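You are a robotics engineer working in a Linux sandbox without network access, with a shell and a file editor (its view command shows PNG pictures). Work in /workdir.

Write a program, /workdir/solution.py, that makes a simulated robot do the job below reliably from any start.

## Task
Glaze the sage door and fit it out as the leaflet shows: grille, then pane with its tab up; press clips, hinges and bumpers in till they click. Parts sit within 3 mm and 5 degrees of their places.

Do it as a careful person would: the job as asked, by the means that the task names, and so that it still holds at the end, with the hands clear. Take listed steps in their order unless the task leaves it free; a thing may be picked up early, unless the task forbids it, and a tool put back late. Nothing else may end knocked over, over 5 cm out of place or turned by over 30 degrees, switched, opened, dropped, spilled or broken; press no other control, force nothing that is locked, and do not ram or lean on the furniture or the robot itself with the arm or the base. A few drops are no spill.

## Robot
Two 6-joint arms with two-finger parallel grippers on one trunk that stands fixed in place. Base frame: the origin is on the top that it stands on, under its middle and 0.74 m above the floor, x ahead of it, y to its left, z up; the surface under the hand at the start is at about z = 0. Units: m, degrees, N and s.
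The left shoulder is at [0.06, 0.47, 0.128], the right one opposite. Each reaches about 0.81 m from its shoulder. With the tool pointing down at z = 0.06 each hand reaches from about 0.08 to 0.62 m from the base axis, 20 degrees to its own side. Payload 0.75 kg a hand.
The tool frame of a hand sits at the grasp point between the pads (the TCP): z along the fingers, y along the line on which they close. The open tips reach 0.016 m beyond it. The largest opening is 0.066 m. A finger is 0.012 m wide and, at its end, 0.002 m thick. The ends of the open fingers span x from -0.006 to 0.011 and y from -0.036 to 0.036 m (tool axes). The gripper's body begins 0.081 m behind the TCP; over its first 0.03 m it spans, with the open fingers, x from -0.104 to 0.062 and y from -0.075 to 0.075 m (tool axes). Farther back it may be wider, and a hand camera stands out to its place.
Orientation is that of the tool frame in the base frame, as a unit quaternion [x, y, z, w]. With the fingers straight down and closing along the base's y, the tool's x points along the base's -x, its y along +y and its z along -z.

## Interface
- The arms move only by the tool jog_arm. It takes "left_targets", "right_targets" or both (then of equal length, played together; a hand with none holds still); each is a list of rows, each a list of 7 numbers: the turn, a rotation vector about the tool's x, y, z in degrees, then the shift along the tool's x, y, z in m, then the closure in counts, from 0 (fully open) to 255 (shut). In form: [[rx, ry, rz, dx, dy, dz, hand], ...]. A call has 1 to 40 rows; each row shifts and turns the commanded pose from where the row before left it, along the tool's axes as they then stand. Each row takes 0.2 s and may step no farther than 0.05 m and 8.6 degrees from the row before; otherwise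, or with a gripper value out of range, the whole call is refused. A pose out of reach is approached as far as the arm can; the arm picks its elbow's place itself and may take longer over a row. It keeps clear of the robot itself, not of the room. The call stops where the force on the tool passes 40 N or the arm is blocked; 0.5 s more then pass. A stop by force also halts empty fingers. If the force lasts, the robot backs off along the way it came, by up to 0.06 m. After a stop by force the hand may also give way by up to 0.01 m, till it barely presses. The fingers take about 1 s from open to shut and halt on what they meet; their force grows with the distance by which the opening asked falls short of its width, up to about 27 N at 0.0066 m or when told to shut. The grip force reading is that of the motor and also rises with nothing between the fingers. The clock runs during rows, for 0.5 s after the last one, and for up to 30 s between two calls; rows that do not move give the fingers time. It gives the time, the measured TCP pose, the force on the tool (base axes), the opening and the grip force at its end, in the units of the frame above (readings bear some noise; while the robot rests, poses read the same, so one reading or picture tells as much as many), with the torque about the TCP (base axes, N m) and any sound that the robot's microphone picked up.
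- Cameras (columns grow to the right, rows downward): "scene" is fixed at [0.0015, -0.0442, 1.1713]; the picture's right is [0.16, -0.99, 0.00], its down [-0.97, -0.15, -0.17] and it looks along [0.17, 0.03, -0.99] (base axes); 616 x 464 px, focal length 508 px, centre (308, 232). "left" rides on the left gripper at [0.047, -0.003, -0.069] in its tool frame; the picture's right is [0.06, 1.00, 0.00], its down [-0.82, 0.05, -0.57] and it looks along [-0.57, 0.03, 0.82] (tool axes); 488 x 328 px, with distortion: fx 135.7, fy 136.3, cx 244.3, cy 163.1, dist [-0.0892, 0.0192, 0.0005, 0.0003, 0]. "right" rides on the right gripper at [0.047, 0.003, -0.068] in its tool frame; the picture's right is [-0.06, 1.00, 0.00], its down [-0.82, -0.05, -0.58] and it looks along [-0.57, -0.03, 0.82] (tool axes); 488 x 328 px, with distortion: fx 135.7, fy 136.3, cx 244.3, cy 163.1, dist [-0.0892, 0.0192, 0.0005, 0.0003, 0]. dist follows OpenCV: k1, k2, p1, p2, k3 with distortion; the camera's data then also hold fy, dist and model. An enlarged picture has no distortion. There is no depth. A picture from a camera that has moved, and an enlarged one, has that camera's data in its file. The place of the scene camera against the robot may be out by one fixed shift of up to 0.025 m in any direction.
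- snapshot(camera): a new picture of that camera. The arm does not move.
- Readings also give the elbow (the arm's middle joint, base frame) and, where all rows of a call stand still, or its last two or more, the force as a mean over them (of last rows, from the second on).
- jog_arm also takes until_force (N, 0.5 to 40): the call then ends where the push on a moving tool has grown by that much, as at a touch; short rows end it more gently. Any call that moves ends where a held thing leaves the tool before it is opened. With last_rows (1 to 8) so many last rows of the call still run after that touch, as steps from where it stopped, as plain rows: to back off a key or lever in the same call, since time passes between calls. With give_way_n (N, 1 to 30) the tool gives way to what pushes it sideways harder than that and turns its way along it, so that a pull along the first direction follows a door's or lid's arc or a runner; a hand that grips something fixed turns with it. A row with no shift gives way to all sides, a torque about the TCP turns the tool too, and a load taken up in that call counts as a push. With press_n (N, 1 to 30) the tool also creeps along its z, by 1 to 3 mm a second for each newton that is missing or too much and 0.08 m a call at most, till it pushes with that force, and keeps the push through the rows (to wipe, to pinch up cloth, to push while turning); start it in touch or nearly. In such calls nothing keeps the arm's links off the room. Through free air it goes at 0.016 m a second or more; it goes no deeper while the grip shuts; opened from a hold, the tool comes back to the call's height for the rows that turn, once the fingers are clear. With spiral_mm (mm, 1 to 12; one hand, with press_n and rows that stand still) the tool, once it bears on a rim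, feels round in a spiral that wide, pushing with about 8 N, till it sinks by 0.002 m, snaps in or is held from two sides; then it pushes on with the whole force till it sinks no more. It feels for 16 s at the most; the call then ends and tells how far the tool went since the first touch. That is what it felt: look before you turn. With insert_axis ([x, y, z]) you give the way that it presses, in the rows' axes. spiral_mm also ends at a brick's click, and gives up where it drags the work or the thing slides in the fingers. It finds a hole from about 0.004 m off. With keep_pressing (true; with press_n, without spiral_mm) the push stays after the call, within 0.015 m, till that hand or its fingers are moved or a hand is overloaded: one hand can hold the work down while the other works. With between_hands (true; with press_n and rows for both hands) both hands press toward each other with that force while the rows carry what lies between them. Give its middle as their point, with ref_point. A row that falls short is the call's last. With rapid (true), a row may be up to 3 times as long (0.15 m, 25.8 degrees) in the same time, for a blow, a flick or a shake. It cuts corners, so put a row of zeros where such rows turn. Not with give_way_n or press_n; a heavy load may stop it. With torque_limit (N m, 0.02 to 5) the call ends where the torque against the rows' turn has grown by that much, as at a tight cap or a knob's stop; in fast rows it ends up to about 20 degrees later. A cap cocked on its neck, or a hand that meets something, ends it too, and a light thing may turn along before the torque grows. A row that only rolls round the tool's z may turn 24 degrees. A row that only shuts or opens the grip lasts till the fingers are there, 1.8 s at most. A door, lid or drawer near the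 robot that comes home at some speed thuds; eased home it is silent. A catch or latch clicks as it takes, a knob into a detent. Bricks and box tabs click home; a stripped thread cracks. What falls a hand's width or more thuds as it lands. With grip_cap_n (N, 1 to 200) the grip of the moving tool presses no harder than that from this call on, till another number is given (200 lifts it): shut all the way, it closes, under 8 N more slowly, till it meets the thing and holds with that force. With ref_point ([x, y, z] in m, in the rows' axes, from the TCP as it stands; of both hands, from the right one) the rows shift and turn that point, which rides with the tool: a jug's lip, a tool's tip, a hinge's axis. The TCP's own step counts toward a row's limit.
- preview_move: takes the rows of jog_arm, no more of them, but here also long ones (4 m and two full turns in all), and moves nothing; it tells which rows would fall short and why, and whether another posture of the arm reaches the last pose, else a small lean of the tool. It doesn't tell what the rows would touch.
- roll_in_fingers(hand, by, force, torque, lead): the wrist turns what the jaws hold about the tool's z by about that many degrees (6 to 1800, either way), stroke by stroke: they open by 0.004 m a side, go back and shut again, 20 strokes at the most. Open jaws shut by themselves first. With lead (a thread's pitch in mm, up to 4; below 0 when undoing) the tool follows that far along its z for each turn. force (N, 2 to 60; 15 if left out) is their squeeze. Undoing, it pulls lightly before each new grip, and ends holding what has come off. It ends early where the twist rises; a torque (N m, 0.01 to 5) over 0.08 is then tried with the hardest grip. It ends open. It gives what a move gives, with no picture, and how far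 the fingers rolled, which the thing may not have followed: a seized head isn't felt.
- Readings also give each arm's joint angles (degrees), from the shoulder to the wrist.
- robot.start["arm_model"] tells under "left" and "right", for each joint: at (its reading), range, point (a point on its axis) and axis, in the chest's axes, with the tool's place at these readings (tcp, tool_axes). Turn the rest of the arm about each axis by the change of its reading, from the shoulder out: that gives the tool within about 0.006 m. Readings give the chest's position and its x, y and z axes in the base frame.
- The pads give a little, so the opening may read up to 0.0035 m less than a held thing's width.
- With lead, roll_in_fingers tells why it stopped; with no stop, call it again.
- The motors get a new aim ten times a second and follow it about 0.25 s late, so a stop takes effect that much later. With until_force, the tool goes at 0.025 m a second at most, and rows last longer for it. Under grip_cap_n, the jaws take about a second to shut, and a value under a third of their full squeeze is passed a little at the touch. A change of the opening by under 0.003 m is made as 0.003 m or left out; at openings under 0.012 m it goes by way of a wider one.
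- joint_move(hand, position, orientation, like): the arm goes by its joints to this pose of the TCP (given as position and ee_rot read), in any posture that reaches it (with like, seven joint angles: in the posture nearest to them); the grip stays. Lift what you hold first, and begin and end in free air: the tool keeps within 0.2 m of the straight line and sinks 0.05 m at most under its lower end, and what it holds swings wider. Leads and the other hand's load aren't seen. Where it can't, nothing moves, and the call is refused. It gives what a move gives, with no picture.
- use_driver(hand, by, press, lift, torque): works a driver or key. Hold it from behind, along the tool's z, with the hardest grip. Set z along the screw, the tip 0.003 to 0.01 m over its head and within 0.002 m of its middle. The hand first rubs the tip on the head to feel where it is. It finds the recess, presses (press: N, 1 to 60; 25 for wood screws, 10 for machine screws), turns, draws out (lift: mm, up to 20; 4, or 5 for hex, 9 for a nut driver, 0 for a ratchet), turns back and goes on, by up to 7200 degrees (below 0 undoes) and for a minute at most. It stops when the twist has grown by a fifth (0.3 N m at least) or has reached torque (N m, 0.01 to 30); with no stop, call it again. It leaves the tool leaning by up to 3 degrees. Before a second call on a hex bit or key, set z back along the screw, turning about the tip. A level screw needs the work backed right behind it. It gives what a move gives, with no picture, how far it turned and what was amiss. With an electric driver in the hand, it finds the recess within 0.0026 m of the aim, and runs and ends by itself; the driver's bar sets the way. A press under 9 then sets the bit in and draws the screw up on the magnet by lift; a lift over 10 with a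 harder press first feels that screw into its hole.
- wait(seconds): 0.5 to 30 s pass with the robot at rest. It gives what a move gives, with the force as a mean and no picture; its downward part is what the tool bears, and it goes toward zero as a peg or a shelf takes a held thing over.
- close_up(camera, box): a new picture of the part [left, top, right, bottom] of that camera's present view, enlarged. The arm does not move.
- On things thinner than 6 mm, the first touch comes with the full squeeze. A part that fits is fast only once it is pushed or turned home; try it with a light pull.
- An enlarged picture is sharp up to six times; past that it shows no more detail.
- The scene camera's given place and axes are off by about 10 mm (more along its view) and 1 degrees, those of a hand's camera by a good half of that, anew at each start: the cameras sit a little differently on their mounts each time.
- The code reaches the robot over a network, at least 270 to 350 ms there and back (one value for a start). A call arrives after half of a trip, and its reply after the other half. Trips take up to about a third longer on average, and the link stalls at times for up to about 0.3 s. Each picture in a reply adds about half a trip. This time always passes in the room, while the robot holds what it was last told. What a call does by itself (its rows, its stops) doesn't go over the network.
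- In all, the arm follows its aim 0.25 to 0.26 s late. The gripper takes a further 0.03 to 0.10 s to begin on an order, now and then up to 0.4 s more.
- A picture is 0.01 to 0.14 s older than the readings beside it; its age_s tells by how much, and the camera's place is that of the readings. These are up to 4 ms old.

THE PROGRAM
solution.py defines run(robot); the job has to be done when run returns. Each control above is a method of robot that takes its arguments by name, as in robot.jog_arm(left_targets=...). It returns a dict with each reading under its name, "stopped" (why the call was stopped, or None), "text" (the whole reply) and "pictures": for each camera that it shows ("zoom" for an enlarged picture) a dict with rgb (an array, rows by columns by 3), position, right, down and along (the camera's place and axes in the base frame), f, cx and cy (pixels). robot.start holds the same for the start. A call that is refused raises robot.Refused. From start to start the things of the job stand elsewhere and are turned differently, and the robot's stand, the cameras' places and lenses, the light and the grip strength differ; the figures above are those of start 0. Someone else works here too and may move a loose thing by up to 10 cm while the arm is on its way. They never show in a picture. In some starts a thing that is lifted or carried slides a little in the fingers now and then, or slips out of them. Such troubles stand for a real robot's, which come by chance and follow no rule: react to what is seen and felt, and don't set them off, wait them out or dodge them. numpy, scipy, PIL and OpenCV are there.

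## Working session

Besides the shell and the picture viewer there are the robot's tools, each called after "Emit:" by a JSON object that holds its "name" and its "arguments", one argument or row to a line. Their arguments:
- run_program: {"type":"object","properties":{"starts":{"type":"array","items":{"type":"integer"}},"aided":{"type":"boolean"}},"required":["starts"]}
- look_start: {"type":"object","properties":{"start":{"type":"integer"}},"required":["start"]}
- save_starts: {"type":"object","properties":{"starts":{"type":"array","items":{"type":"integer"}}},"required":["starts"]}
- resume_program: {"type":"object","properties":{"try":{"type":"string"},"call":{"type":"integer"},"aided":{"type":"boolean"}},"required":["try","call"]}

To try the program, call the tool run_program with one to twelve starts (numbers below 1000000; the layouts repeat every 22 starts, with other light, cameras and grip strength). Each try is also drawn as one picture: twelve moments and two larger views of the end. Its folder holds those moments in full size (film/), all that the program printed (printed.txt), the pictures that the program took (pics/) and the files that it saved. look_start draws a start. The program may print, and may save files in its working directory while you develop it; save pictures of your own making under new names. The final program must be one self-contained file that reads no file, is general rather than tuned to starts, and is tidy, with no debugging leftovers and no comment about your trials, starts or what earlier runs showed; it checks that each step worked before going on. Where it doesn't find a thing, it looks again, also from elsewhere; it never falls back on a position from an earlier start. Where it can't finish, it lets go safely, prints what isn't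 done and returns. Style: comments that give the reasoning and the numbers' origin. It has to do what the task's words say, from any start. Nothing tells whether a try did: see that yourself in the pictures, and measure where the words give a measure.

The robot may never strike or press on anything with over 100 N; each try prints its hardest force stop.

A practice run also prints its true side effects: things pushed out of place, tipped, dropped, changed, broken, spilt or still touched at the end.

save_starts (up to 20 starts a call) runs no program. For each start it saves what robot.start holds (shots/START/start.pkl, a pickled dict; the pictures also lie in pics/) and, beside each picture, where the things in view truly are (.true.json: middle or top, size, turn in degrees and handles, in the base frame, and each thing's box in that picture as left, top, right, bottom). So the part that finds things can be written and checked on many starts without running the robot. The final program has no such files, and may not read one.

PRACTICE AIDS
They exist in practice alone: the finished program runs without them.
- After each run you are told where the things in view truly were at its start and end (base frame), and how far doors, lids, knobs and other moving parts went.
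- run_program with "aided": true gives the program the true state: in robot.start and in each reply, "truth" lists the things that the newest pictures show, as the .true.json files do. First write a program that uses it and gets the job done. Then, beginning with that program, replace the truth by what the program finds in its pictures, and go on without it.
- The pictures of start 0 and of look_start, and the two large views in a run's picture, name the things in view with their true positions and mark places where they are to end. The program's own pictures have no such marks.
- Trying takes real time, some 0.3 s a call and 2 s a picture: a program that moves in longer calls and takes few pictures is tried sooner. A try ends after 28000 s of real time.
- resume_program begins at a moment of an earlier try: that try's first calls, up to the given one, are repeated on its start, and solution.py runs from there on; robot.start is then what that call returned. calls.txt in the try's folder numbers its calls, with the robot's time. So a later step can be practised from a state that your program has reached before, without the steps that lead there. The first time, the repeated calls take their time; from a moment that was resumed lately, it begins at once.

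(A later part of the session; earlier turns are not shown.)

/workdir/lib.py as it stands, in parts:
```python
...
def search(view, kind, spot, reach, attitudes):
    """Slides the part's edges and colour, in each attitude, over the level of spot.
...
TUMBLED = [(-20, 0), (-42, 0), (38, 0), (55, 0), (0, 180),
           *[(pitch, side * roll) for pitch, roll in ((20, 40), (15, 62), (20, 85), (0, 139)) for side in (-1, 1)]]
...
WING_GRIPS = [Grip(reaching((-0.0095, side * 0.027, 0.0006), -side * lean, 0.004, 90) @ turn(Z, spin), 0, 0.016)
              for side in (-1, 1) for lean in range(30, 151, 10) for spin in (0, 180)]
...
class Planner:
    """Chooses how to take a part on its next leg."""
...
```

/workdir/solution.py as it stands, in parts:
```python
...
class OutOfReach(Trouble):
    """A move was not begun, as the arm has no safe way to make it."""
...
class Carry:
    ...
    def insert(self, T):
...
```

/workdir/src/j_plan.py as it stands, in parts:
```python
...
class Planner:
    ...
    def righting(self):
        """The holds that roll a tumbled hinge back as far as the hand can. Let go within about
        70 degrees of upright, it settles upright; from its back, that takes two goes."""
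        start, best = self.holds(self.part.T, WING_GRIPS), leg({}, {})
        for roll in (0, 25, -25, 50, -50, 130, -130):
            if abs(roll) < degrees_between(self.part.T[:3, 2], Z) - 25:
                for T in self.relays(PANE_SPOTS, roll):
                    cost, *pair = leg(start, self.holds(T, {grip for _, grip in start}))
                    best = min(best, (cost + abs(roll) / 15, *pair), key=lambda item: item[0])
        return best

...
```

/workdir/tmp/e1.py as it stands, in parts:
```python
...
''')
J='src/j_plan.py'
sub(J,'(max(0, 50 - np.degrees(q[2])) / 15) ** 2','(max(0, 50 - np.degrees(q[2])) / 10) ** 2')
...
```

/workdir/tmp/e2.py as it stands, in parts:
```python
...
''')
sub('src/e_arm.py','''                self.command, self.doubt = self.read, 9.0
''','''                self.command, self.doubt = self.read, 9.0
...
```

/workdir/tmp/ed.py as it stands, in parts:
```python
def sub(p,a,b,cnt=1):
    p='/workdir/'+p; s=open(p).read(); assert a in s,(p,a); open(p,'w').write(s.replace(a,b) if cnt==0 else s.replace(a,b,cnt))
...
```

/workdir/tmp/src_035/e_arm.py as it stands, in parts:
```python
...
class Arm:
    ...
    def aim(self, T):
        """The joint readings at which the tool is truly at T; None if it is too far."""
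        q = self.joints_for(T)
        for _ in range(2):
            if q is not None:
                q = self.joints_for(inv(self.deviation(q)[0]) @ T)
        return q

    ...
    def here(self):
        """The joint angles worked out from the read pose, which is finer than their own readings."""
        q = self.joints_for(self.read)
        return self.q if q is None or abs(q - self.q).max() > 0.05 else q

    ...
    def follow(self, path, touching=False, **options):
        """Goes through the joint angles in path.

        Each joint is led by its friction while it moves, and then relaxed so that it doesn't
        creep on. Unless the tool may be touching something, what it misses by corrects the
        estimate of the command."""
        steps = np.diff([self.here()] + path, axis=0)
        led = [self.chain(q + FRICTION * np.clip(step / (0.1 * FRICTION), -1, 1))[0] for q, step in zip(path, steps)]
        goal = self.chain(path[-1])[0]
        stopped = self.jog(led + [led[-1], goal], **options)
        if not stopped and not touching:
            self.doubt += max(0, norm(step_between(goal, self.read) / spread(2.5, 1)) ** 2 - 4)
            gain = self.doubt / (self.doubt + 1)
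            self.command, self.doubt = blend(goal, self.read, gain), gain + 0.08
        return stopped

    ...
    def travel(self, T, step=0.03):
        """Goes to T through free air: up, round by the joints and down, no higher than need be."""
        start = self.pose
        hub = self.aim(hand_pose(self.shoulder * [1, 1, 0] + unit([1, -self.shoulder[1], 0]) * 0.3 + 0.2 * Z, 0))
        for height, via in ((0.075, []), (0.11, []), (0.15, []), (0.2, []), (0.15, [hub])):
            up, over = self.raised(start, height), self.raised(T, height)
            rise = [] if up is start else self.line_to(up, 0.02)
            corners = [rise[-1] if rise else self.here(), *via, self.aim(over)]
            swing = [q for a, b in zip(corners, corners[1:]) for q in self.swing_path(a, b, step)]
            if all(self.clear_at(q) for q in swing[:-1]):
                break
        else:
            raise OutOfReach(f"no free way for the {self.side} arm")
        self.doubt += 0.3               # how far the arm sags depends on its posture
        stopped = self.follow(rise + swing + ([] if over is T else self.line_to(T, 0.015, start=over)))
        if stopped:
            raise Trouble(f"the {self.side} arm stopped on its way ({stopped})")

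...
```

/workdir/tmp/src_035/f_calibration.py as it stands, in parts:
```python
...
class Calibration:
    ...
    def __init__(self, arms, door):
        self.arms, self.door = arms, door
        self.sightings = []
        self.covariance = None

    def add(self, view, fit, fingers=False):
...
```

Emit:
{"name": "run_program", "arguments": {
  "starts": [120,121,122,123,124,125,126,127,128,129]
}}

```text
start 120: the program ran to its end; ended at 1280 s after 436 calls; force stops 0; side effects: none; picture: runs/038_start120/film.png
truly, at the start (base frame, m): glazing grille middle [0.333, 0.209, 0.025], turned -9.0 degrees; acrylic pane middle [0.361, 0.383, 0.036], turned -9.0 degrees; glazing clip middle [0.418, -0.556, 0.009], turned -115.0 degrees; glazing clip middle [0.297, -0.369, 0.018], turned 13.0 degrees; glazing clip middle [0.13, -0.187, 0.009], turned -26.0 degrees; glazing clip middle [0.338, -0.513, 0.018], turned 38.0 degrees; press-in hinge middle [0.447, -0.411, 0.025], turned 40.0 degrees; press-in hinge middle [0.256, -0.619, 0.014], turned 25.0 degrees; stem bumper middle [0.166, -0.606, 0.006], turned -18.0 degrees; stem bumper middle [0.249, -0.326, 0.008], turned 95.0 degrees; fittings board middle [0.315, -0.44, 0.014], turned -90.0 degrees; glazing rest middle [0.347, 0.296, 0.011], turned -99.0 degrees; sage door middle [0.335, -0.105, 0.04], turned -90.0 degrees
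truly, at the end (base frame, m): glazing grille middle [0.336, -0.107, 0.041], turned 90.0 degrees; acrylic pane middle [0.335, -0.105, 0.06], turned 90.0 degrees; glazing clip middle [0.418, -0.556, 0.009], turned -115.0 degrees; glazing clip middle [0.336, 0.019, 0.05], turned -79.0 degrees; glazing clip middle [0.13, -0.187, 0.009], turned -26.0 degrees; glazing clip middle [0.338, -0.513, 0.018], turned 38.0 degrees; press-in hinge middle [0.457, -0.006, 0.057], turned -90.0 degrees; press-in hinge middle [0.456, -0.206, 0.057], turned -90.0 degrees; stem bumper middle [0.166, -0.606, 0.006], turned -18.0 degrees; stem bumper middle [0.249, -0.326, 0.008], turned 95.0 degrees; fittings board middle [0.315, -0.44, 0.014], turned -90.0 degrees; glazing rest middle [0.347, 0.296, 0.011], turned -99.0 degrees; sage door middle [0.335, -0.106, 0.04], turned -90.0 degrees
Trying again, as the right arm stopped on its way (the held thing left the tool).
Trying again, as the right arm stopped on its way (the held thing left the tool).
Trying again, as the right arm stopped on its way (the held thing left the tool).
All parts are in place. 436 calls 410 s cpu

start 121: the program ran to its end; ended at 1036 s after 403 calls; force stops 0; side effects: none; picture: runs/038_start121/film.png
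truly, at the start (base frame, m): glazing grille middle [0.357, 0.423, 0.025], turned 25.0 degrees; acrylic pane middle [0.282, 0.582, 0.036], turned 25.0 degrees; glazing clip middle [0.299, -0.368, 0.009], turned -28.0 degrees; glazing clip middle [0.185, -0.366, 0.009], turned 110.0 degrees; glazing clip middle [0.303, -0.122, 0.013], turned 62.0 degrees; glazing clip middle [0.254, -0.34, 0.018], turned -70.0 degrees; press-in hinge middle [0.031, -0.169, 0.014], turned 40.0 degrees; press-in hinge middle [0.355, -0.244, 0.023], turned 50.0 degrees; stem bumper middle [0.284, 0.133, 0.018], turned -90.0 degrees; stem bumper middle [0.474, -0.383, 0.006], turned -154.0 degrees; sage door middle [0.335, 0.095, 0.04], turned -90.0 degrees; fittings board middle [0.315, -0.24, 0.014], turned -90.0 degrees; leaflet middle [0.636, 0.015, 0.133], turned -94.0 degrees; glazing rest middle [0.32, 0.503, 0.011], turned -65.0 degrees
truly, at the end (base frame, m): glazing grille middle [0.335, 0.095, 0.041], turned -90.0 degrees; acrylic pane middle [0.335, 0.094, 0.06], turned 90.0 degrees; glazing clip middle [0.334, 0.22, 0.05], turned -28.0 degrees; glazing clip middle [0.185, -0.366, 0.009], turned 110.0 degrees; glazing clip middle [0.27, -0.194, 0.021], turned 118.0 degrees; glazing clip middle [0.254, -0.34, 0.018], turned -70.0 degrees; press-in hinge middle [0.456, -0.005, 0.057], turned -90.0 degrees; press-in hinge middle [0.455, 0.195, 0.057], turned -90.0 degrees; stem bumper middle [0.239, 0.171, 0.057], turned 85.0 degrees; stem bumper middle [0.474, -0.383, 0.006], turned -154.0 degrees; glazing rest middle [0.32, 0.503, 0.011], turned -65.0 degrees; fittings board middle [0.315, -0.24, 0.014], turned -90.0 degrees; sage door middle [0.334, 0.095, 0.04],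 turned -90.0 degrees
Trying again, as the right arm stopped on its way (the held thing left the tool).
Trying again, as the right arm stopped on its way (the held thing left the tool).
Trying again, as the right arm stopped on its way (the held thing left the tool).
All parts are in place. 403 calls 285 s cpu

start 122: the program ran to its end; ended at 1512 s after 546 calls; force stops 0; side effects: none; picture: runs/038_start122/film.png
truly, at the start (base frame, m): glazing grille middle [0.327, 0.308, 0.025], turned -1.0 degrees; acrylic pane middle [0.331, 0.484, 0.036], turned -1.0 degrees; glazing clip middle [0.361, -0.283, 0.018], turned 2.0 degrees; glazing clip middle [0.273, -0.24, 0.009], turned 54.0 degrees; glazing clip middle [0.221, -0.272, 0.018], turned 174.0 degrees; glazing clip middle [0.11, -0.211, 0.009], turned -5.0 degrees; press-in hinge middle [0.465, -0.287, 0.02], turned -107.0 degrees; press-in hinge middle [0.4, -0.507, 0.017], turned -171.0 degrees; stem bumper middle [0.223, -0.397, 0.015], turned 149.0 degrees; stem bumper middle [0.289, -0.451, 0.015], turned -65.0 degrees; fittings board middle [0.331, -0.365, 0.014], turned -99.0 degrees; glazing rest middle [0.329, 0.396, 0.011], turned -91.0 degrees; sage door middle [0.285, -0.005, 0.04], turned -90.0 degrees
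truly, at the end (base frame, m): glazing grille middle [0.284, -0.005, 0.041], turned 90.0 degrees; acrylic pane middle [0.284, -0.005, 0.06], turned 90.0 degrees; glazing clip middle [0.361, -0.283, 0.018], turned 2.0 degrees; glazing clip middle [0.284, 0.12, 0.05], turned -36.0 degrees; glazing clip middle [0.221, -0.272, 0.018], turned 174.0 degrees; glazing clip middle [0.11, -0.211, 0.009], turned -5.0 degrees; press-in hinge middle [0.405, -0.105, 0.057], turned -90.0 degrees; press-in hinge middle [0.405, 0.095, 0.057], turned -90.0 degrees; stem bumper middle [0.223, -0.397, 0.016], turned 149.0 degrees; stem bumper middle [0.289, -0.451, 0.016], turned -65.0 degrees; glazing rest middle [0.329, 0.396, 0.011], turned -91.0 degrees; fittings board middle [0.331, -0.365, 0.014], turned -99.0 degrees
Trying again, as the right arm stopped on its way (the held thing left the tool).
Trying again, as the right arm stopped on its way (the held thing left the tool).
Trying again, as the right arm stopped on its way (the held thing left the tool).
All parts are in place. 546 calls 464 s cpu

start 123: the program ran to its end; ended at 1226 s after 417 calls; force stops 0; side effects: none; picture: runs/038_start123/film.png
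truly, at the start (base frame, m): glazing grille middle [0.362, 0.357, 0.025], turned -3.0 degrees; acrylic pane middle [0.372, 0.532, 0.036], turned -3.0 degrees; glazing clip middle [0.152, -0.261, 0.009], turned 143.0 degrees; glazing clip middle [0.137, -0.078, 0.009], turned -180.0 degrees; glazing clip middle [0.154, -0.196, 0.009], turned 47.0 degrees; glazing clip middle [0.493, -0.333, 0.009], turned 87.0 degrees; press-in hinge middle [0.423, -0.252, 0.027], turned 61.0 degrees; press-in hinge middle [0.318, -0.387, 0.023], turned 46.0 degrees; stem bumper middle [0.107, -0.017, 0.006], turned -37.0 degrees; stem bumper middle [0.266, -0.231, 0.007], turned 44.0 degrees; sage door middle [0.335, 0.045, 0.04], turned -90.0 degrees; fittings board middle [0.345, -0.341, 0.014], turned -70.0 degrees; leaflet middle [0.633, 0.039, 0.133], turned -92.0 degrees
truly, at the end (base frame, m): glazing grille middle [0.336, 0.046, 0.041], turned 90.0 degrees; acrylic pane middle [0.335, 0.047, 0.06], turned 90.0 degrees; glazing clip middle [0.152, -0.261, 0.009], turned 143.0 degrees; glazing clip middle [0.336, 0.17, 0.05], turned 152.0 degrees; glazing clip middle [0.154, -0.196, 0.009], turned 47.0 degrees; glazing clip middle [0.493, -0.333, 0.009], turned 87.0 degrees; press-in hinge middle [0.457, 0.145, 0.057], turned -91.0 degrees; press-in hinge middle [0.456, -0.055, 0.057], turned -91.0 degrees; stem bumper middle [0.107, -0.017, 0.006], turned -37.0 degrees; stem bumper middle [0.266, -0.231, 0.007], turned 44.0 degrees; glazing rest middle [0.367, 0.444, 0.011], turned -93.0 degrees; fittings board middle [0.346, -0.341, 0.014], turned -70.0 degrees
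Trying again, as the right arm stopped on its way (the held thing left the tool).
Trying again, as the right arm stopped on its way (the held thing left the tool).
Trying again, as the right arm stopped on its way (the held thing left the tool).
All parts are in place. 417 calls 404 s cpu

start 124: the program ran to its end; ended at 1000 s after 384 calls; force stops 0; side effects: none; picture: runs/038_start124/film.png
truly, at the start (base frame, m): glazing grille middle [0.392, 0.359, 0.025], turned 5.0 degrees; acrylic pane middle [0.378, 0.534, 0.036], turned 5.0 degrees; glazing clip middle [0.239, -0.19, 0.009], turned 54.0 degrees; glazing clip middle [0.451, -0.198, 0.012], turned -161.0 degrees; glazing clip middle [0.364, -0.403, 0.018], turned -58.0 degrees; glazing clip middle [0.353, -0.321, 0.018], turned 125.0 degrees; press-in hinge middle [0.159, -0.069, 0.014], turned 6.0 degrees; press-in hinge middle [0.049, -0.313, 0.014], turned -100.0 degrees; stem bumper middle [0.077, -0.157, 0.006], turned 152.0 degrees; stem bumper middle [0.389, -0.325, 0.015], turned 71.0 degrees; sage door middle [0.335, 0.045, 0.04], turned -90.0 degrees; fittings board middle [0.345, -0.315, 0.014], turned -97.0 degrees; leaflet middle [0.642, -0.058, 0.133], turned -82.0 degrees
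truly, at the end (base frame, m): glazing grille middle [0.336, 0.044, 0.041], turned 90.0 degrees; acrylic pane middle [0.335, 0.044, 0.06], turned 90.0 degrees; glazing clip middle [0.239, -0.19, 0.009], turned 54.0 degrees; glazing clip middle [0.451, -0.198, 0.012], turned -161.0 degrees; glazing clip middle [0.364, -0.403, 0.018], turned -58.0 degrees; glazing clip middle [0.335, 0.169, 0.05], turned 107.0 degrees; press-in hinge middle [0.456, 0.144, 0.057], turned -90.0 degrees; press-in hinge middle [0.456, -0.056, 0.057], turned -90.0 degrees; stem bumper middle [0.077, -0.157, 0.006], turned 152.0 degrees; stem bumper middle [0.389, -0.325, 0.015], turned 71.0 degrees; glazing rest middle [0.385, 0.447, 0.011], turned -85.0 degrees; fittings board middle [0.345, -0.315, 0.014], turned -97.0 degrees
Trying again, as the right arm stopped on its way (the held thing left the tool).
Trying again, as the right arm stopped on its way (the held thing left the tool).
Trying again, as the right arm stopped on its way (the held thing left the tool).
All parts are in place. 384 calls 262 s cpu

start 125: the program ran to its end; ended at 1149 s after 403 calls; force stops 0; side effects: none; picture: runs/038_start125/film.png
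truly, at the start (base frame, m): glazing grille middle [0.367, 0.416, 0.025], turned 1.0 degrees; acrylic pane middle [0.363, 0.592, 0.036], turned 1.0 degrees; glazing clip middle [0.336, -0.34, 0.018], turned -63.0 degrees; glazing clip middle [0.122, -0.123, 0.009], turned 53.0 degrees; glazing clip middle [0.142, 0.065, 0.009], turned -174.0 degrees; glazing clip middle [0.206, -0.404, 0.009], turned -71.0 degrees; press-in hinge middle [0.434, -0.407, 0.016], turned 146.0 degrees; press-in hinge middle [0.114, -0.23, 0.014], turned -35.0 degrees; stem bumper middle [0.108, -0.011, 0.006], turned -102.0 degrees; stem bumper middle [0.356, -0.202, 0.015], turned 134.0 degrees; sage door middle [0.335, 0.095, 0.04], turned -90.0 degrees; fittings board middle [0.391, -0.27, 0.014], turned -96.0 degrees; leaflet middle [0.609, 0.079, 0.133], turned -93.0 degrees; glazing rest middle [0.365, 0.504, 0.011], turned -89.0 degrees
truly, at the end (base frame, m): glazing grille middle [0.335, 0.095, 0.041], turned 90.0 degrees; acrylic pane middle [0.336, 0.095, 0.06], turned 90.0 degrees; glazing clip middle [0.336, 0.219, 0.05], turned -64.0 degrees; glazing clip middle [0.122, -0.123, 0.009], turned 53.0 degrees; glazing clip middle [0.142, 0.065, 0.009], turned -174.0 degrees; glazing clip middle [0.206, -0.404, 0.009], turned -71.0 degrees; press-in hinge middle [0.456, -0.006, 0.057], turned -90.0 degrees; press-in hinge middle [0.457, 0.195, 0.057], turned -90.0 degrees; stem bumper middle [0.108, -0.011, 0.006], turned -102.0 degrees; stem bumper middle [0.356, -0.202, 0.015], turned 134.0 degrees; glazing rest middle [0.365, 0.504, 0.011], turned -89.0 degrees; fittings board middle [0.391, -0.27, 0.014], turned -96.0 degrees; sage door middle [0.335, 0.095, 0.04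], turned -90.0 degrees
Trying again, as the right arm stopped on its way (the held thing left the tool).
Trying again, as the right arm stopped on its way (the held thing left the tool).
Trying again, as the left arm stopped on its way (the held thing left the tool).
All parts are in place. 403 calls 332 s cpu

start 126: the program ran to its end; ended at 1412 s after 530 calls; force stops 0; side effects: none; picture: runs/038_start126/film.png
truly, at the start (base frame, m): glazing grille middle [0.431, 0.416, 0.025], turned 7.0 degrees; acrylic pane middle [0.409, 0.59, 0.036], turned 7.0 degrees; glazing clip middle [0.138, 0.009, 0.009], turned 99.0 degrees; glazing clip middle [0.362, -0.146, 0.009], turned -3.0 degrees; glazing clip middle [0.139, 0.048, 0.009], turned -94.0 degrees; glazing clip middle [0.439, -0.124, 0.009], turned 74.0 degrees; press-in hinge middle [0.194, -0.267, 0.015], turned 128.0 degrees; press-in hinge middle [0.481, -0.3, 0.023], turned 168.0 degrees; stem bumper middle [0.423, -0.349, 0.015], turned -157.0 degrees; stem bumper middle [0.319, 0.046, 0.018], turned -29.0 degrees; sage door middle [0.335, 0.095, 0.04], turned -90.0 degrees; fittings board middle [0.354, -0.262, 0.014], turned -80.0 degrees; leaflet middle [0.653, 0.089, 0.133], turned -90.0 degrees
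truly, at the end (base frame, m): glazing grille middle [0.336, 0.094, 0.041], turned 90.0 degrees; acrylic pane middle [0.336, 0.093, 0.06], turned 90.0 degrees; glazing clip middle [0.138, 0.009, 0.009], turned 99.0 degrees; glazing clip middle [0.36, -0.144, 0.008], turned -1.0 degrees; glazing clip middle [0.336, 0.219, 0.05], turned 172.0 degrees; glazing clip middle [0.445, -0.113, 0.009], turned 93.0 degrees; press-in hinge middle [0.457, 0.194, 0.057], turned -90.0 degrees; press-in hinge middle [0.456, -0.006, 0.057], turned -90.0 degrees; stem bumper middle [0.423, -0.35, 0.016], turned -156.0 degrees; stem bumper middle [0.24, 0.17, 0.057], turned 83.0 degrees; glazing rest middle [0.42, 0.503, 0.011], turned -83.0 degrees; fittings board middle [0.354, -0.263, 0.014], turned -80.0 degrees; sage door middle [0.336, 0.094, 0.04], turned -90.0 degrees
Trying again, as the clip doesn't go into its place.
Trying again, as the right arm stopped on its way (the held thing left the tool).
Trying again, as the left arm stopped on its way (the held thing left the tool).
Trying again, as the right arm stopped on its way (the held thing left the tool).
All parts are in place. 530 calls 363 s cpu

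start 127: the program ran to its end; ended at 1316 s after 502 calls; force stops 0; side effects: none; picture: runs/038_start127/film.png
truly, at the start (base frame, m): glazing grille middle [0.309, 0.411, 0.025], turned 5.0 degrees; acrylic pane middle [0.295, 0.586, 0.036], turned 5.0 degrees; glazing clip middle [0.137, 0.132, 0.009], turned 97.0 degrees; glazing clip middle [0.404, -0.165, 0.018], turned -130.0 degrees; glazing clip middle [0.212, -0.363, 0.009], turned 179.0 degrees; glazing clip middle [0.388, -0.26, 0.018], turned -160.0 degrees; press-in hinge middle [0.148, -0.25, 0.014], turned 108.0 degrees; press-in hinge middle [0.52, -0.293, 0.022], turned 54.0 degrees; stem bumper middle [0.152, -0.022, 0.006], turned -92.0 degrees; stem bumper middle [0.104, -0.171, 0.006], turned 124.0 degrees; sage door middle [0.335, 0.095, 0.04], turned -90.0 degrees; fittings board middle [0.391, -0.236, 0.014], turned -91.0 degrees; leaflet middle [0.634, 0.12, 0.133], turned -85.0 degrees; glazing rest middle [0.302, 0.499, 0.011], turned -85.0 degrees
truly, at the end (base frame, m): glazing grille middle [0.336, 0.094, 0.041], turned 90.0 degrees; acrylic pane middle [0.336, 0.094, 0.06], turned 90.0 degrees; glazing clip middle [0.137, 0.132, 0.009], turned 97.0 degrees; glazing clip middle [0.404, -0.165, 0.018], turned -131.0 degrees; glazing clip middle [0.212, -0.363, 0.009], turned 179.0 degrees; glazing clip middle [0.336, 0.219, 0.05], turned -160.0 degrees; press-in hinge middle [0.457, -0.006, 0.057], turned -90.0 degrees; press-in hinge middle [0.457, 0.194, 0.057], turned -90.0 degrees; stem bumper middle [0.152, -0.022, 0.006], turned -92.0 degrees; stem bumper middle [0.104, -0.171, 0.006], turned 124.0 degrees; glazing rest middle [0.302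, 0.499, 0.011], turned -85.0 degrees; fittings board middle [0.39, -0.236, 0.014], turned -91.0 degrees; sage door middle [0.336, 0.094, 0.04], turned -90.0 degrees
Trying again, as the left arm stopped on its way (the held thing left the tool).
Trying again, as the right arm stopped on its way (the held thing left the tool).
Trying again, as something keeps the fingers from the hinge.
Trying again, as the right arm stopped on its way (the held thing left the tool).
Trying again, as the right arm stopped on its way (the held thing left the tool).
Trying again, as something keeps the fingers from the hinge.
All parts are in place. 502 calls 356 s cpu

start 128: the program ran to its end; ended at 1125 s after 412 calls; force stops 0; side effects: none; picture: runs/038_start128/film.png
truly, at the start (base frame, m): glazing grille middle [0.401, 0.476, 0.025], turned -8.0 degrees; acrylic pane middle [0.425, 0.65, 0.036], turned -8.0 degrees; glazing clip middle [0.296, -0.299, 0.018], turned 178.0 degrees; glazing clip middle [0.293, -0.26, 0.018], turned 172.0 degrees; glazing clip middle [0.465, -0.094, 0.009], turned 142.0 degrees; glazing clip middle [0.304, -0.347, 0.009], turned 43.0 degrees; press-in hinge middle [0.276, -0.103, 0.023], turned 86.0 degrees; press-in hinge middle [0.38, -0.223, 0.023], turned -174.0 degrees; stem bumper middle [0.071, 0.05, 0.006], turned 162.0 degrees; stem bumper middle [0.3, -0.195, 0.015], turned -103.0 degrees; sage door middle [0.335, 0.145, 0.04], turned -90.0 degrees; fittings board middle [0.31, -0.195, 0.014], turned -89.0 degrees; leaflet middle [0.648, 0.107, 0.133], turned -88.0 degrees
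truly, at the end (base frame, m): glazing grille middle [0.334, 0.146, 0.041], turned 90.0 degrees; acrylic pane middle [0.335, 0.145, 0.06], turned 90.0 degrees; glazing clip middle [0.296, -0.299, 0.018], turned 178.0 degrees; glazing clip middle [0.334, 0.27, 0.05], turned 66.0 degrees; glazing clip middle [0.465, -0.094, 0.009], turned 142.0 degrees; glazing clip middle [0.304, -0.347, 0.009], turned 43.0 degrees; press-in hinge middle [0.455, 0.246, 0.057], turned -90.0 degrees; press-in hinge middle [0.455, 0.046, 0.057], turned -90.0 degrees; stem bumper middle [0.071, 0.05, 0.006], turned 162.0 degrees; stem bumper middle [0.298, -0.195, 0.016], turned 173.0 degrees; glazing rest middle [0.413, 0.563, 0.011], turned -98.0 degrees; fittings board middle [0.31, -0.195, 0.014], turned -89.0 degrees; sage door middle [0.334, 0.146, 0.04], turned -90.0 degrees
Trying again, as the right arm stopped on its way (the held thing left the tool).
Trying again, as the left arm stopped on its way (the held thing left the tool).
Trying again, as the left arm stopped on its way (the held thing left the tool).
All parts are in place. 412 calls 348 s cpu

start 129: the program ran to its end; ended at 1013 s after 391 calls; force stops 0; side effects: none; picture: runs/038_start129/film.png
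truly, at the start (base frame, m): glazing grille middle [0.309, 0.349, 0.025], turned -4.0 degrees; acrylic pane middle [0.32, 0.525, 0.036], turned -4.0 degrees; glazing clip middle [0.107, -0.218, 0.009], turned 46.0 degrees; glazing clip middle [0.419, -0.352, 0.009], turned 102.0 degrees; glazing clip middle [0.183, -0.21, 0.017], turned 148.0 degrees; glazing clip middle [0.104, -0.157, 0.009], turned 166.0 degrees; press-in hinge middle [0.271, -0.474, 0.014], turned 131.0 degrees; press-in hinge middle [0.388, -0.188, 0.016], turned 93.0 degrees; stem bumper middle [0.094, 0.128, 0.006], turned 113.0 degrees; stem bumper middle [0.22, -0.043, 0.018], turned -164.0 degrees; sage door middle [0.285, 0.045, 0.04], turned -90.0 degrees; leaflet middle [0.596, -0.064, 0.133], turned -89.0 degrees; fittings board middle [0.265, -0.29, 0.014], turned -90.0 degrees; glazing rest middle [0.315, 0.437, 0.011], turned -94.0 degrees
truly, at the end (base frame, m): glazing grille middle [0.285, 0.044, 0.041], turned 90.0 degrees; acrylic pane middle [0.286, 0.044, 0.06], turned 90.0 degrees; glazing clip middle [0.107, -0.218, 0.009], turned 46.0 degrees; glazing clip middle [0.419, -0.352, 0.009], turned 102.0 degrees; glazing clip middle [0.286, 0.169, 0.05], turned -138.0 degrees; glazing clip middle [0.104, -0.157, 0.009], turned 166.0 degrees; press-in hinge middle [0.407, 0.145, 0.057], turned -90.0 degrees; press-in hinge middle [0.407, -0.055, 0.057], turned -90.0 degrees; stem bumper middle [0.094, 0.128, 0.006], turned 113.0 degrees; stem bumper middle [0.191, -0.051, 0.057], turned -96.0 degrees; glazing rest middle [0.315, 0.437, 0.011], turned -94.0 degrees; fittings board middle [0.265, -0.29, 0.014], turned -90.0 degrees
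Trying again, as the right arm stopped on its way (the held thing left the tool).
Trying again, as the left arm stopped on its way (the held thing left the tool).
Trying again, as the right arm stopped on its way (the held thing left the tool).
All parts are in place. 391 calls 233 s cpu
```

```bash
cd /workdir
for s in 120 121 122 123 124 125 126 127 128 129; do echo -n "$s: "; awk '/TUMBLE/{t=1; printf "TUMBLE(%s) ",$NF} t&&/^LEG hinge/{l=$0; gsub(/[][]/," ",l); n=split(l,a," "); printf "%s:%s>%s%s ", a[4], a[12], a[n-2], (a[n]=="True"?"S":"")} /DROPPED/{printf "DROP "} /TROUBLE/&&!/left the tool/{printf "TROUBLE "}' runs/038_start$s/log.txt; echo; done
```

```text
120: TUMBLE(6.214) 209:18.5>113.2 232:18.8>0.S DROP 253:20.3>0.S DROP 282:137.3>53.1 DROP 303:138.5>53.1 324:21.>0.S 361:179.6>126.9 382:178.9>53.1 402:19.1>0.S 
121: TUMBLE(None) TUMBLE(None) 251:20.5>21. DROP 275:21.>21. DROP 296:19.4>21. DROP 317:29.5>0.S 348:20.6>21. 369:20.4>0.S 
122: TUMBLE(10.748) 193:23.8>113.2 TUMBLE(4.370) 220:180.>158.9 242:30.1>21. DROP 263:137.9>53.1 DROP 285:178.5>126.9 DROP 312:137.3>53.1 335:20.3>0.S 371:173.6>126.9 392:178.6>126.9 413:178.6>126.9 438:178.6>126.9 459:179.2>126.9 488:136.8>53.1 512:20.3>0.S 
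123: TUMBLE(None) TUMBLE(None) 201:18.7>21. DROP 238:0.3>21. DROP 259:10.9>21. DROP 283:20.1>21. 306:20.6>0.S 341:178.4>126.9 362:178.8>53.1 382:19.7>0.S 
124: TUMBLE(None) TUMBLE(None) 203:21.9>21. DROP 227:20.4>21. DROP 248:20.6>21. DROP 269:20.7>21. 291:21.2>0.S 329:20.>21. 349:19.4>0.S 
125: TUMBLE(10.512) 225:25.7>113.2 250:20.3>21. DROP 272:41.>21. DROP 293:20.7>0.S DROP 314:21.9>0.S 347:178.9>53.1 368:21.2>0.S 
126: TROUBLE TUMBLE(10.691) 293:21.1>113.2 TUMBLE(4.052) 320:137.8>158.9 342:23.8>21. DROP 364:11.2>0.S DROP 387:26.6>21. DROP 408:20.5>21. 430:20.5>0.S 464:178.1>53.1 486:19.3>0.S 
127: TUMBLE(None) TUMBLE(None) 254:19.4>21. DROP 276:7.1>21. TROUBLE 300:6.8>21. DROP 321:10.5>21. DROP 342:21.6>0.S 376:179.7>126.9 405:137.7>53.1 427:21.2>0.S TROUBLE 445:21.2>21. 466:20.8>0.S 
128: TUMBLE(11.415) 229:18.9>113.2 253:18.7>21. DROP 276:136.5>53.1 DROP 297:20.>0.S DROP 318:19.6>0.S 349:177.9>53.1 375:20.6>0.S 
129: TUMBLE(None) 249:11.4>21. DROP 276:19.9>0.S DROP 300:21.7>21. DROP 322:21.6>0.S 356:22.5>0.S 
```

```bash
cd /workdir && python3 - <<'EOF'
import glob,re,collections
C=collections.Counter(); ex=[]
for d in sorted(glob.glob('runs/03[2358]*')):
    L=open(d+'/log.txt').read().splitlines(); kind=None; n=0
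    for i,l in enumerate(L+['SEAT end']):
        if l.startswith('SEAT'):
            if kind in('clip','hinge','bumper') and (n or legs): C[kind,n]+=1; (n>1) and ex.append((d,kind,n))
            kind=l.split()[1]; n=0; legs=0
        if l.startswith('LEG'): legs=1
        if 'before press' in l: n+=1
print(sorted(C.items())); print(ex)
T=collections.Counter()
for d in sorted(glob.glob('runs/03[238]*')):
    for l in open(d+'/log.txt'):
        if l.startswith('TROUBLE'): T[re.sub(r'\d+|left|right','',l[8:]).strip()]+=1
for k,v in T.most_common(): print(v,k)
H=collections.Counter()
for d in sorted(glob.glob('runs/03[2358]*')):
    for l in open(d+'/mycalls.txt'):
        m=re.search(r"'heard': '([^']*)'",l)
        if m: H[m.group(1)]+=1
print(H)
EOF
awk '/^SEAT clip/{c++} c==2' runs/038_start126/log.txt | grep -v "^saved" | head -60 | cut -c1-170
```

```text
[(('bumper', 0), 2), (('bumper', 1), 47), (('bumper', 14), 1), (('clip', 0), 1), (('clip', 1), 145), (('clip', 2), 1), (('hinge', 0), 8), (('hinge', 1), 72)]
[('runs/032_start68', 'clip', 2), ('runs/032_start70', 'bumper', 14)]
31 the  arm stopped on its way (the held thing  the tool)
15 the bumper isn't in the fingers as it was
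9 something keeps the fingers from the bumper
8 the bumper isn't where it was
5 the  arm met something on its way
5 the bumper doesn't go into its place
5 something keeps the fingers from the clip
4 the clip isn't in the fingers as it was
4 the  arm stopped in row  ( hand): the held thing  the tool
3 the fingers closed to  mm on the bumper
3 the clip doesn't go into its place
2 the clip isn't where it was
2 the  arm can't reach along that line
2 the grille didn't come up with the hand
2 something keeps the fingers from the hinge
1 the grille didn't come up
1 the hinge doesn't go into its place
Counter({'snap': 265, 'thud': 14})
SEAT clip [  0.  124.5]
  sits? clip [  26.72 -365.43  -40.98    1.24   -1.1    -0.73] 0.737
  sits? clip [ 104.23 -343.19  -40.55    4.1   179.45    1.33] 2.618
  sits? clip [-197.07 -210.39  -41.53    1.05    0.3     5.88] 5.886
  sits? clip [-196.02 -171.8   -41.73   -1.88   -0.57   -0.23] 0.225
LEG clip left 198 costs 0.950 0.391 [140.3  47.8   8.3  30.    0.    0. ] tilts [25, 25] w 0.024 to [335.8 220.1  50.    0.    0.    0. ] True
  approach 200 0.895 0.857 [0.04 0.67 0.32 1.04 0.07 0.  ]
  approach 202 0.863 0.767 [ 0.08 -0.26 -0.09 -0.89 -1.64 -0.  ]
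    lower 206 0.000 2.062 [-1.2  1.9 -0.8]
    lower 207 2.062 0.311 [-1.1  1.3  0.4]
  round it 207 [-0.12 -1.44 -0.42  0.59 -0.13  0.06] [-1.1  1.3  0.4]
  gripped 208 22.100 [ 0.51 -0.96 -0.25  0.46  0.21  0.26]
  in hand 210 0.712 0.857 [-0.05 -0.05 -0.13  0.16 -0.34 -0.  ] w 22.100
    unturned 0.663 0.758 [-0.1  -0.01 -0.13  0.48 -0.   -0.  ]
    unturned 0.651 0.735 [-0.09 -0.06 -0.12  0.   -0.    0.  ]
  in hand 212 0.535 0.698 [-0.63  0.11 -4.    0.27 -9.39  0.01] w 21.200
    unturned 0.559 0.743 [-1.68  0.04 -4.68 -0.76 -0.    0.  ]
    unturned 0.637 0.900 [-1.67  0.13 -4.68 -0.   -0.   -0.  ]
  door 214 0.915 184 [ 0.99 -0.56 -0.03]
  hole 1.000 12 [ 0.95 -0.66 -0.03]
  lined up 216 [ 0.46 -0.03 12.09 -0.13  0.35 -0.05]
    lower 217 0.000 2.977 [-1.3  1.5  0.9]
    lower 218 2.977 2.535 [1.6 0.1 9.6]
  peck 218 [ 0.34  0.3  -0.96] [-0.69  0.09  0.09] [1.6 0.1 9.6] 
    lower 220 0.000 2.727 [ 1.3 -0.5  5. ]
  peck 220 [-1.11 -0.66 -0.77] [-0.51 -0.02 -0.19] [ 1.3 -0.5  5. ] 
    lower 222 0.000 3.069 [-0.5  0.7  2.7]
    lower 223 3.000 2.964 [1.2 0.  8.5]
  peck 223 [-0.93 -0.41 -0.53] [-0.66  0.23  0.2 ] [1.2 0.  8.5] 
    lower 225 0.000 2.735 [ 1.8 -0.8  4.9]
  peck 225 [-1.17  0.34 -0.76] [-0.52  0.1   0.29] [ 1.8 -0.8  4.9] 
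    lower 227 0.000 2.978 [ 1.  -1.6  2. ]
    lower 228 2.978 2.540 [ 1.6 -0.7  9.5]
  peck 228 [-0.03  1.   -0.96] [-0.68 -0.35  0.09] [ 1.6 -0.7  9.5] 
    lower 230 0.000 2.967 [-1.7  1.9  0.3]
    lower 231 2.967 2.689 [-0.8  0.7  5. ]
  peck 231 [ 0.45 -0.2  -0.81] [-0.35 -0.12  0.01] [-0.8  0.7  5. ] 
    lower 233 0.000 2.768 [1.2 0.3 3.9]
    lower 234 2.768 1.914 [ 1.9 -0.2  8.2]
  peck 234 [ 1.94 -0.35 -1.59] [-0.49 -0.49  0.4 ] [ 1.9 -0.2  8.2] 
  in hand 237 0.572 0.767 [-1.68 -0.06  1.53  0.45 -0.45 -0.  ] w 21.400
    unturned 0.571 0.767 [-1.73 -0.07  1.5   0.54  0.    0.  ]
    unturned 0.559 0.742 [-1.73 -0.11  1.53  0.   -0.   -0.  ]
  door 239 0.906 202 [ 1.   -0.77 -0.17]
  hole 1.000 12 [ 0.94 -0.88 -0.17]
  lined up 241 [ 0.78  0.7  14.29 -0.24 -0.27 -0.1 ]
    lower 242 0.000 3.427 [0.1 0.1 5. ]
  peck 242 [-0.13 -0.02 -0.08] [-0.43 -0.17  0.07] [0.1 0.1 5. ] 
    lower 244 0.000 3.631 [-1.   0.2  4.1]
    lower 245 3.000 2.350 [1.  0.7 6.1]
  peck 245 [ 2.76 -0.14 -1.17] [-0.63 -0.53  0.23] [1.  0.7 6.1] 
    lower 247 0.000 2.336 [ 1.2 -1.2  3.1]
    lower 248 2.336 1.372 [0.3 1.1 5.6]
  peck 248 [ 1.08  1.16 -2.14] [-0.41 -0.39  0.18] [0.3 1.1 5.6] 
    lower 250 0.000 1.436 [-2.7  0.6 -0.2]
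    lower 251 2.000 1.349 [-1.4  1.   2.5]
  peck 251 [-0.43 -1.37 -2.15] [-0.63 -0.17  0.23] [-1.4  1.   2.5] 
    lower 252 0.000 6.236 [ 0.1  2.3 12. ]
  down 252 [-0.44 -1.22  6.24 -0.97 -0.18  0.31] [ 0.1  2.3 12. ]
TROUBLE 253 the clip doesn't go into its place
```

```bash
cd /workdir && python3 - <<'EOF'
import sys; sys.path.insert(0,'tmp')
from ed import *
sub('src/j_plan.py','''Let go within about
        70 degrees of upright, it settles upright; from its back, that takes two goes."""''','''By its shape it has no
        rest between upright and lying on its side, so it may be let go short of upright."""''')
sub('src/j_plan.py','for roll in (0, 25, -25, 50, -50, 130, -130):','for roll in range(-100, 101, 25):')
sub('src/f_calibration.py','''        self.covariance = None
''','')
sub('src/e_arm.py','''        steps = np.diff([self.here()] + path, axis=0)
''','''        if any(q is None for q in path):
            raise OutOfReach(f"the {self.side} arm is too short for that")
        steps = np.diff([self.here()] + path, axis=0)
''')
sub('src/e_arm.py','''        start = self.pose
        hub =''','''        start = self.pose
        if self.aim(T) is None:
            raise OutOfReach(f"the {self.side} arm is too short for that")
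        hub =''')
EOF
python3 build.py; python3 -m pyflakes solution.py 2>&1 | head; awk 'length>120{print FILENAME":"FNR": "length}' solution.py | wc -l; for f in src/*.py; do awk -v f=$f 'length>120 && !/#dev$/{print f":"FNR":"length": "$0}' $f; done; python3 - <<'EOF'
import ast,re,collections
s=open('/workdir/solution.py').read(); t=ast.parse(s)
names=set()
for n in ast.walk(t):
    if isinstance(n,(ast.FunctionDef,ast.ClassDef)): names.add(n.name)
    if isinstance(n,ast.Name) and isinstance(n.ctx,ast.Store): names.add(n.id)
    if isinstance(n,ast.Attribute) and isinstance(n.ctx,ast.Store): names.add(n.attr)
print([n for n in names if len(re.findall(r'\b'+n+r'\b',s))<2])
EOF
```

```text
python3.13: No module named pyflakes
29
src/ca_shapes.py:48:121:             own = [np.c_[e[:, :3] + e[:, 9:] * np.where(abs(lean) > 0.707, graze * np.sign(lean), e[:, 6:9]), e[:, 3:6]]]
src/ca_shapes.py:51:126:                 own += [line(p - 0.8 * half[2] * Z, p + 0.8 * half[2] * Z, 0.001) for p in (centre - across, centre + across)]
src/ca_shapes.py:76:123:                *[box((x - w, x + w), (-72, 72), (-8, 0)) for x, w in ((-112.5, 4.5), (-37.7, 7), (37.7, 7), (112.5, 4.5))])
src/ca_shapes.py:98:131:         view.hidden |= view.outline(np.stack(np.meshgrid(np.linspace(*x, 12), np.linspace(*y, 12), z), -1).reshape(-1, 3), door, 2)
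src/cb_find.py:37:126:     return 70 * ramp(r - b, 0.55, 0.42) * ramp(b - r, 0.2, 0.08) * np.maximum(ramp(g - r, 0.02, -0.01), ramp(g - b, 0.2, 0.1))
src/cb_find.py:69:121:             cv2.fillConvexPoly(pattern, cv2.convexHull(cells(corners, T)[:, ::-1].round().astype(np.int32)), (0, 0, 0.4))
src/cb_find.py:94:129:     inner, outer = (cv2.filter2D(tint * seen, -1, disc / disc.sum()) / np.maximum(cv2.filter2D(seen, -1, disc / disc.sum()), 0.5)
src/cb_find.py:106:122:     fit.merit = fit.share * (1 if fit.T[2, 2] > 0.7 else 0.85)      # on its side, a hinge fits any straight edge a little
src/d_room.py:33:122:         self.put("pole", np.eye(4), [((-0.07, 0.03), (-0.035, 0.035), (0, 1)), ((-0.05, 0.05), (-0.05, 0.05), (0, 0.03))])
src/e_arm.py:199:133:         if min(map(self.margin, path)) < min(-2, max(-20, self.margin(first) - 1)) or abs(np.diff([first] + path, axis=0)).max() > 1:
src/g_cell.py:74:123:             for width, box in ((0.034, (199, 110, 289, 170)), (0.012, (203, 112, 285, 167)), (OPEN, (174, 100, 314, 194))):
src/g_cell.py:86:124:         for arm, y, yaw in ((self.left, 0.08, -30), (self.right, -0.08, 30), (self.left, 0.2, -70), (self.right, -0.2, 70)):
src/g_cell.py:89:130:                 T, score = search_frame(view, sage(view), door_pattern, shift(0.32, 0, DOOR_TOP), (0.12, 0.25), range(-24, 25, 4))
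src/g_cell.py:114:121:         foot, score = search_frame(view, 100 * greyness(view), leaflet_pattern, guess, (0.048, 0.128), range(-10, 11, 2))
src/g_cell.py:133:125:             if seen < len(DOOR_LOOKS) and self.look_from(arm, apply(self.door, (x, y * own, 0)), distance, -yaw * own, tilt):
src/h_parts.py:86:122: grille = Kind("grille", GRILLE, [Grip(reaching((0, 0, -0.004), lean, 0.004), 0.014, 0.010) for lean in range(-35, 36, 5)],
src/h_parts.py:87:123:               rests=[(0, 0)], tumbles=PROPPED, relays=[], level=0.025, entry=0.013, good=0.6, symmetry=180, lean=(4, 4, 5))
src/h_parts.py:89:121:             rests=[(0, 0)], tumbles=PROPPED, relays=[], level=0.038, entry=0.005, good=0.6, symmetry=180, lean=(4, 4, 7),
src/h_parts.py:99:142:              rests=[(18, 0), (4, 0), (18, 18), (18, -18)], tumbles=TUMBLED, relays=[21], level=0.018, entry=0.0107, good=0.5, tint=steeliness,
src/h_parts.py:130:124:             + [Seat(kind, *hole) for kind, holes in zip(FITTINGS, (CLIP_HOLES, CUP_HOLES, BUMPER_HOLES)) for hole in holes])
src/i_stock.py:134:138:                     return self.plausible(kind, spot) and (self.over_door(spot) if raised else self.room.gap(spot, only=["door"]) > 0.002)
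src/i_stock.py:145:121:             if fit.merit >= least * kind.good and self.missing(kind) and self.plausible(kind, apply(fit.T, kind.middle)):
src/i_stock.py:159:131:             looks += [(at, yaw - heading(at - self.arm_for(at).shoulder), 15, 0.12) for at, yaw in walls if not self.seats[0].part]
src/j_plan.py:115:134:                 and norm(apply(T, self.kind.middle) - self.part.middle) > 0.01 * (degrees_between(T[:3, 2], self.part.T[:3, 2]) < 20)]
src/k_hands.py:163:144:             holes = best_near(lambda start: fit_edges(views[1:], lambda eye: rims, start, spread((1, 1, 0.01), 0.001), (8, 5, 3, 2, 1.5)), door)
src/k_hands.py:206:125:                 arm.follow(arm.line_to(up(0.005) @ arm.pose, 0.003) + [arm.aim(up(entry + 0.004) @ hand)] * 2, touching=True)
src/l_job.py:23:131:         return [part for part in self.parts if part.kind in FITTINGS and self.over_door(part.middle) and part.middle[2] < DOOR_TOP]
src/l_job.py:54:127:                         options.append((abs(slant) + max(0, 20 - arm.margin(q)) + 4 * stretch_cost(q, 0) + 6 * self.parked(arm)
src/l_job.py:93:121:                 for other in [other for other in self.parts if not other.seat]:      # itself, or what seems to hem it in
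['on_level']
```

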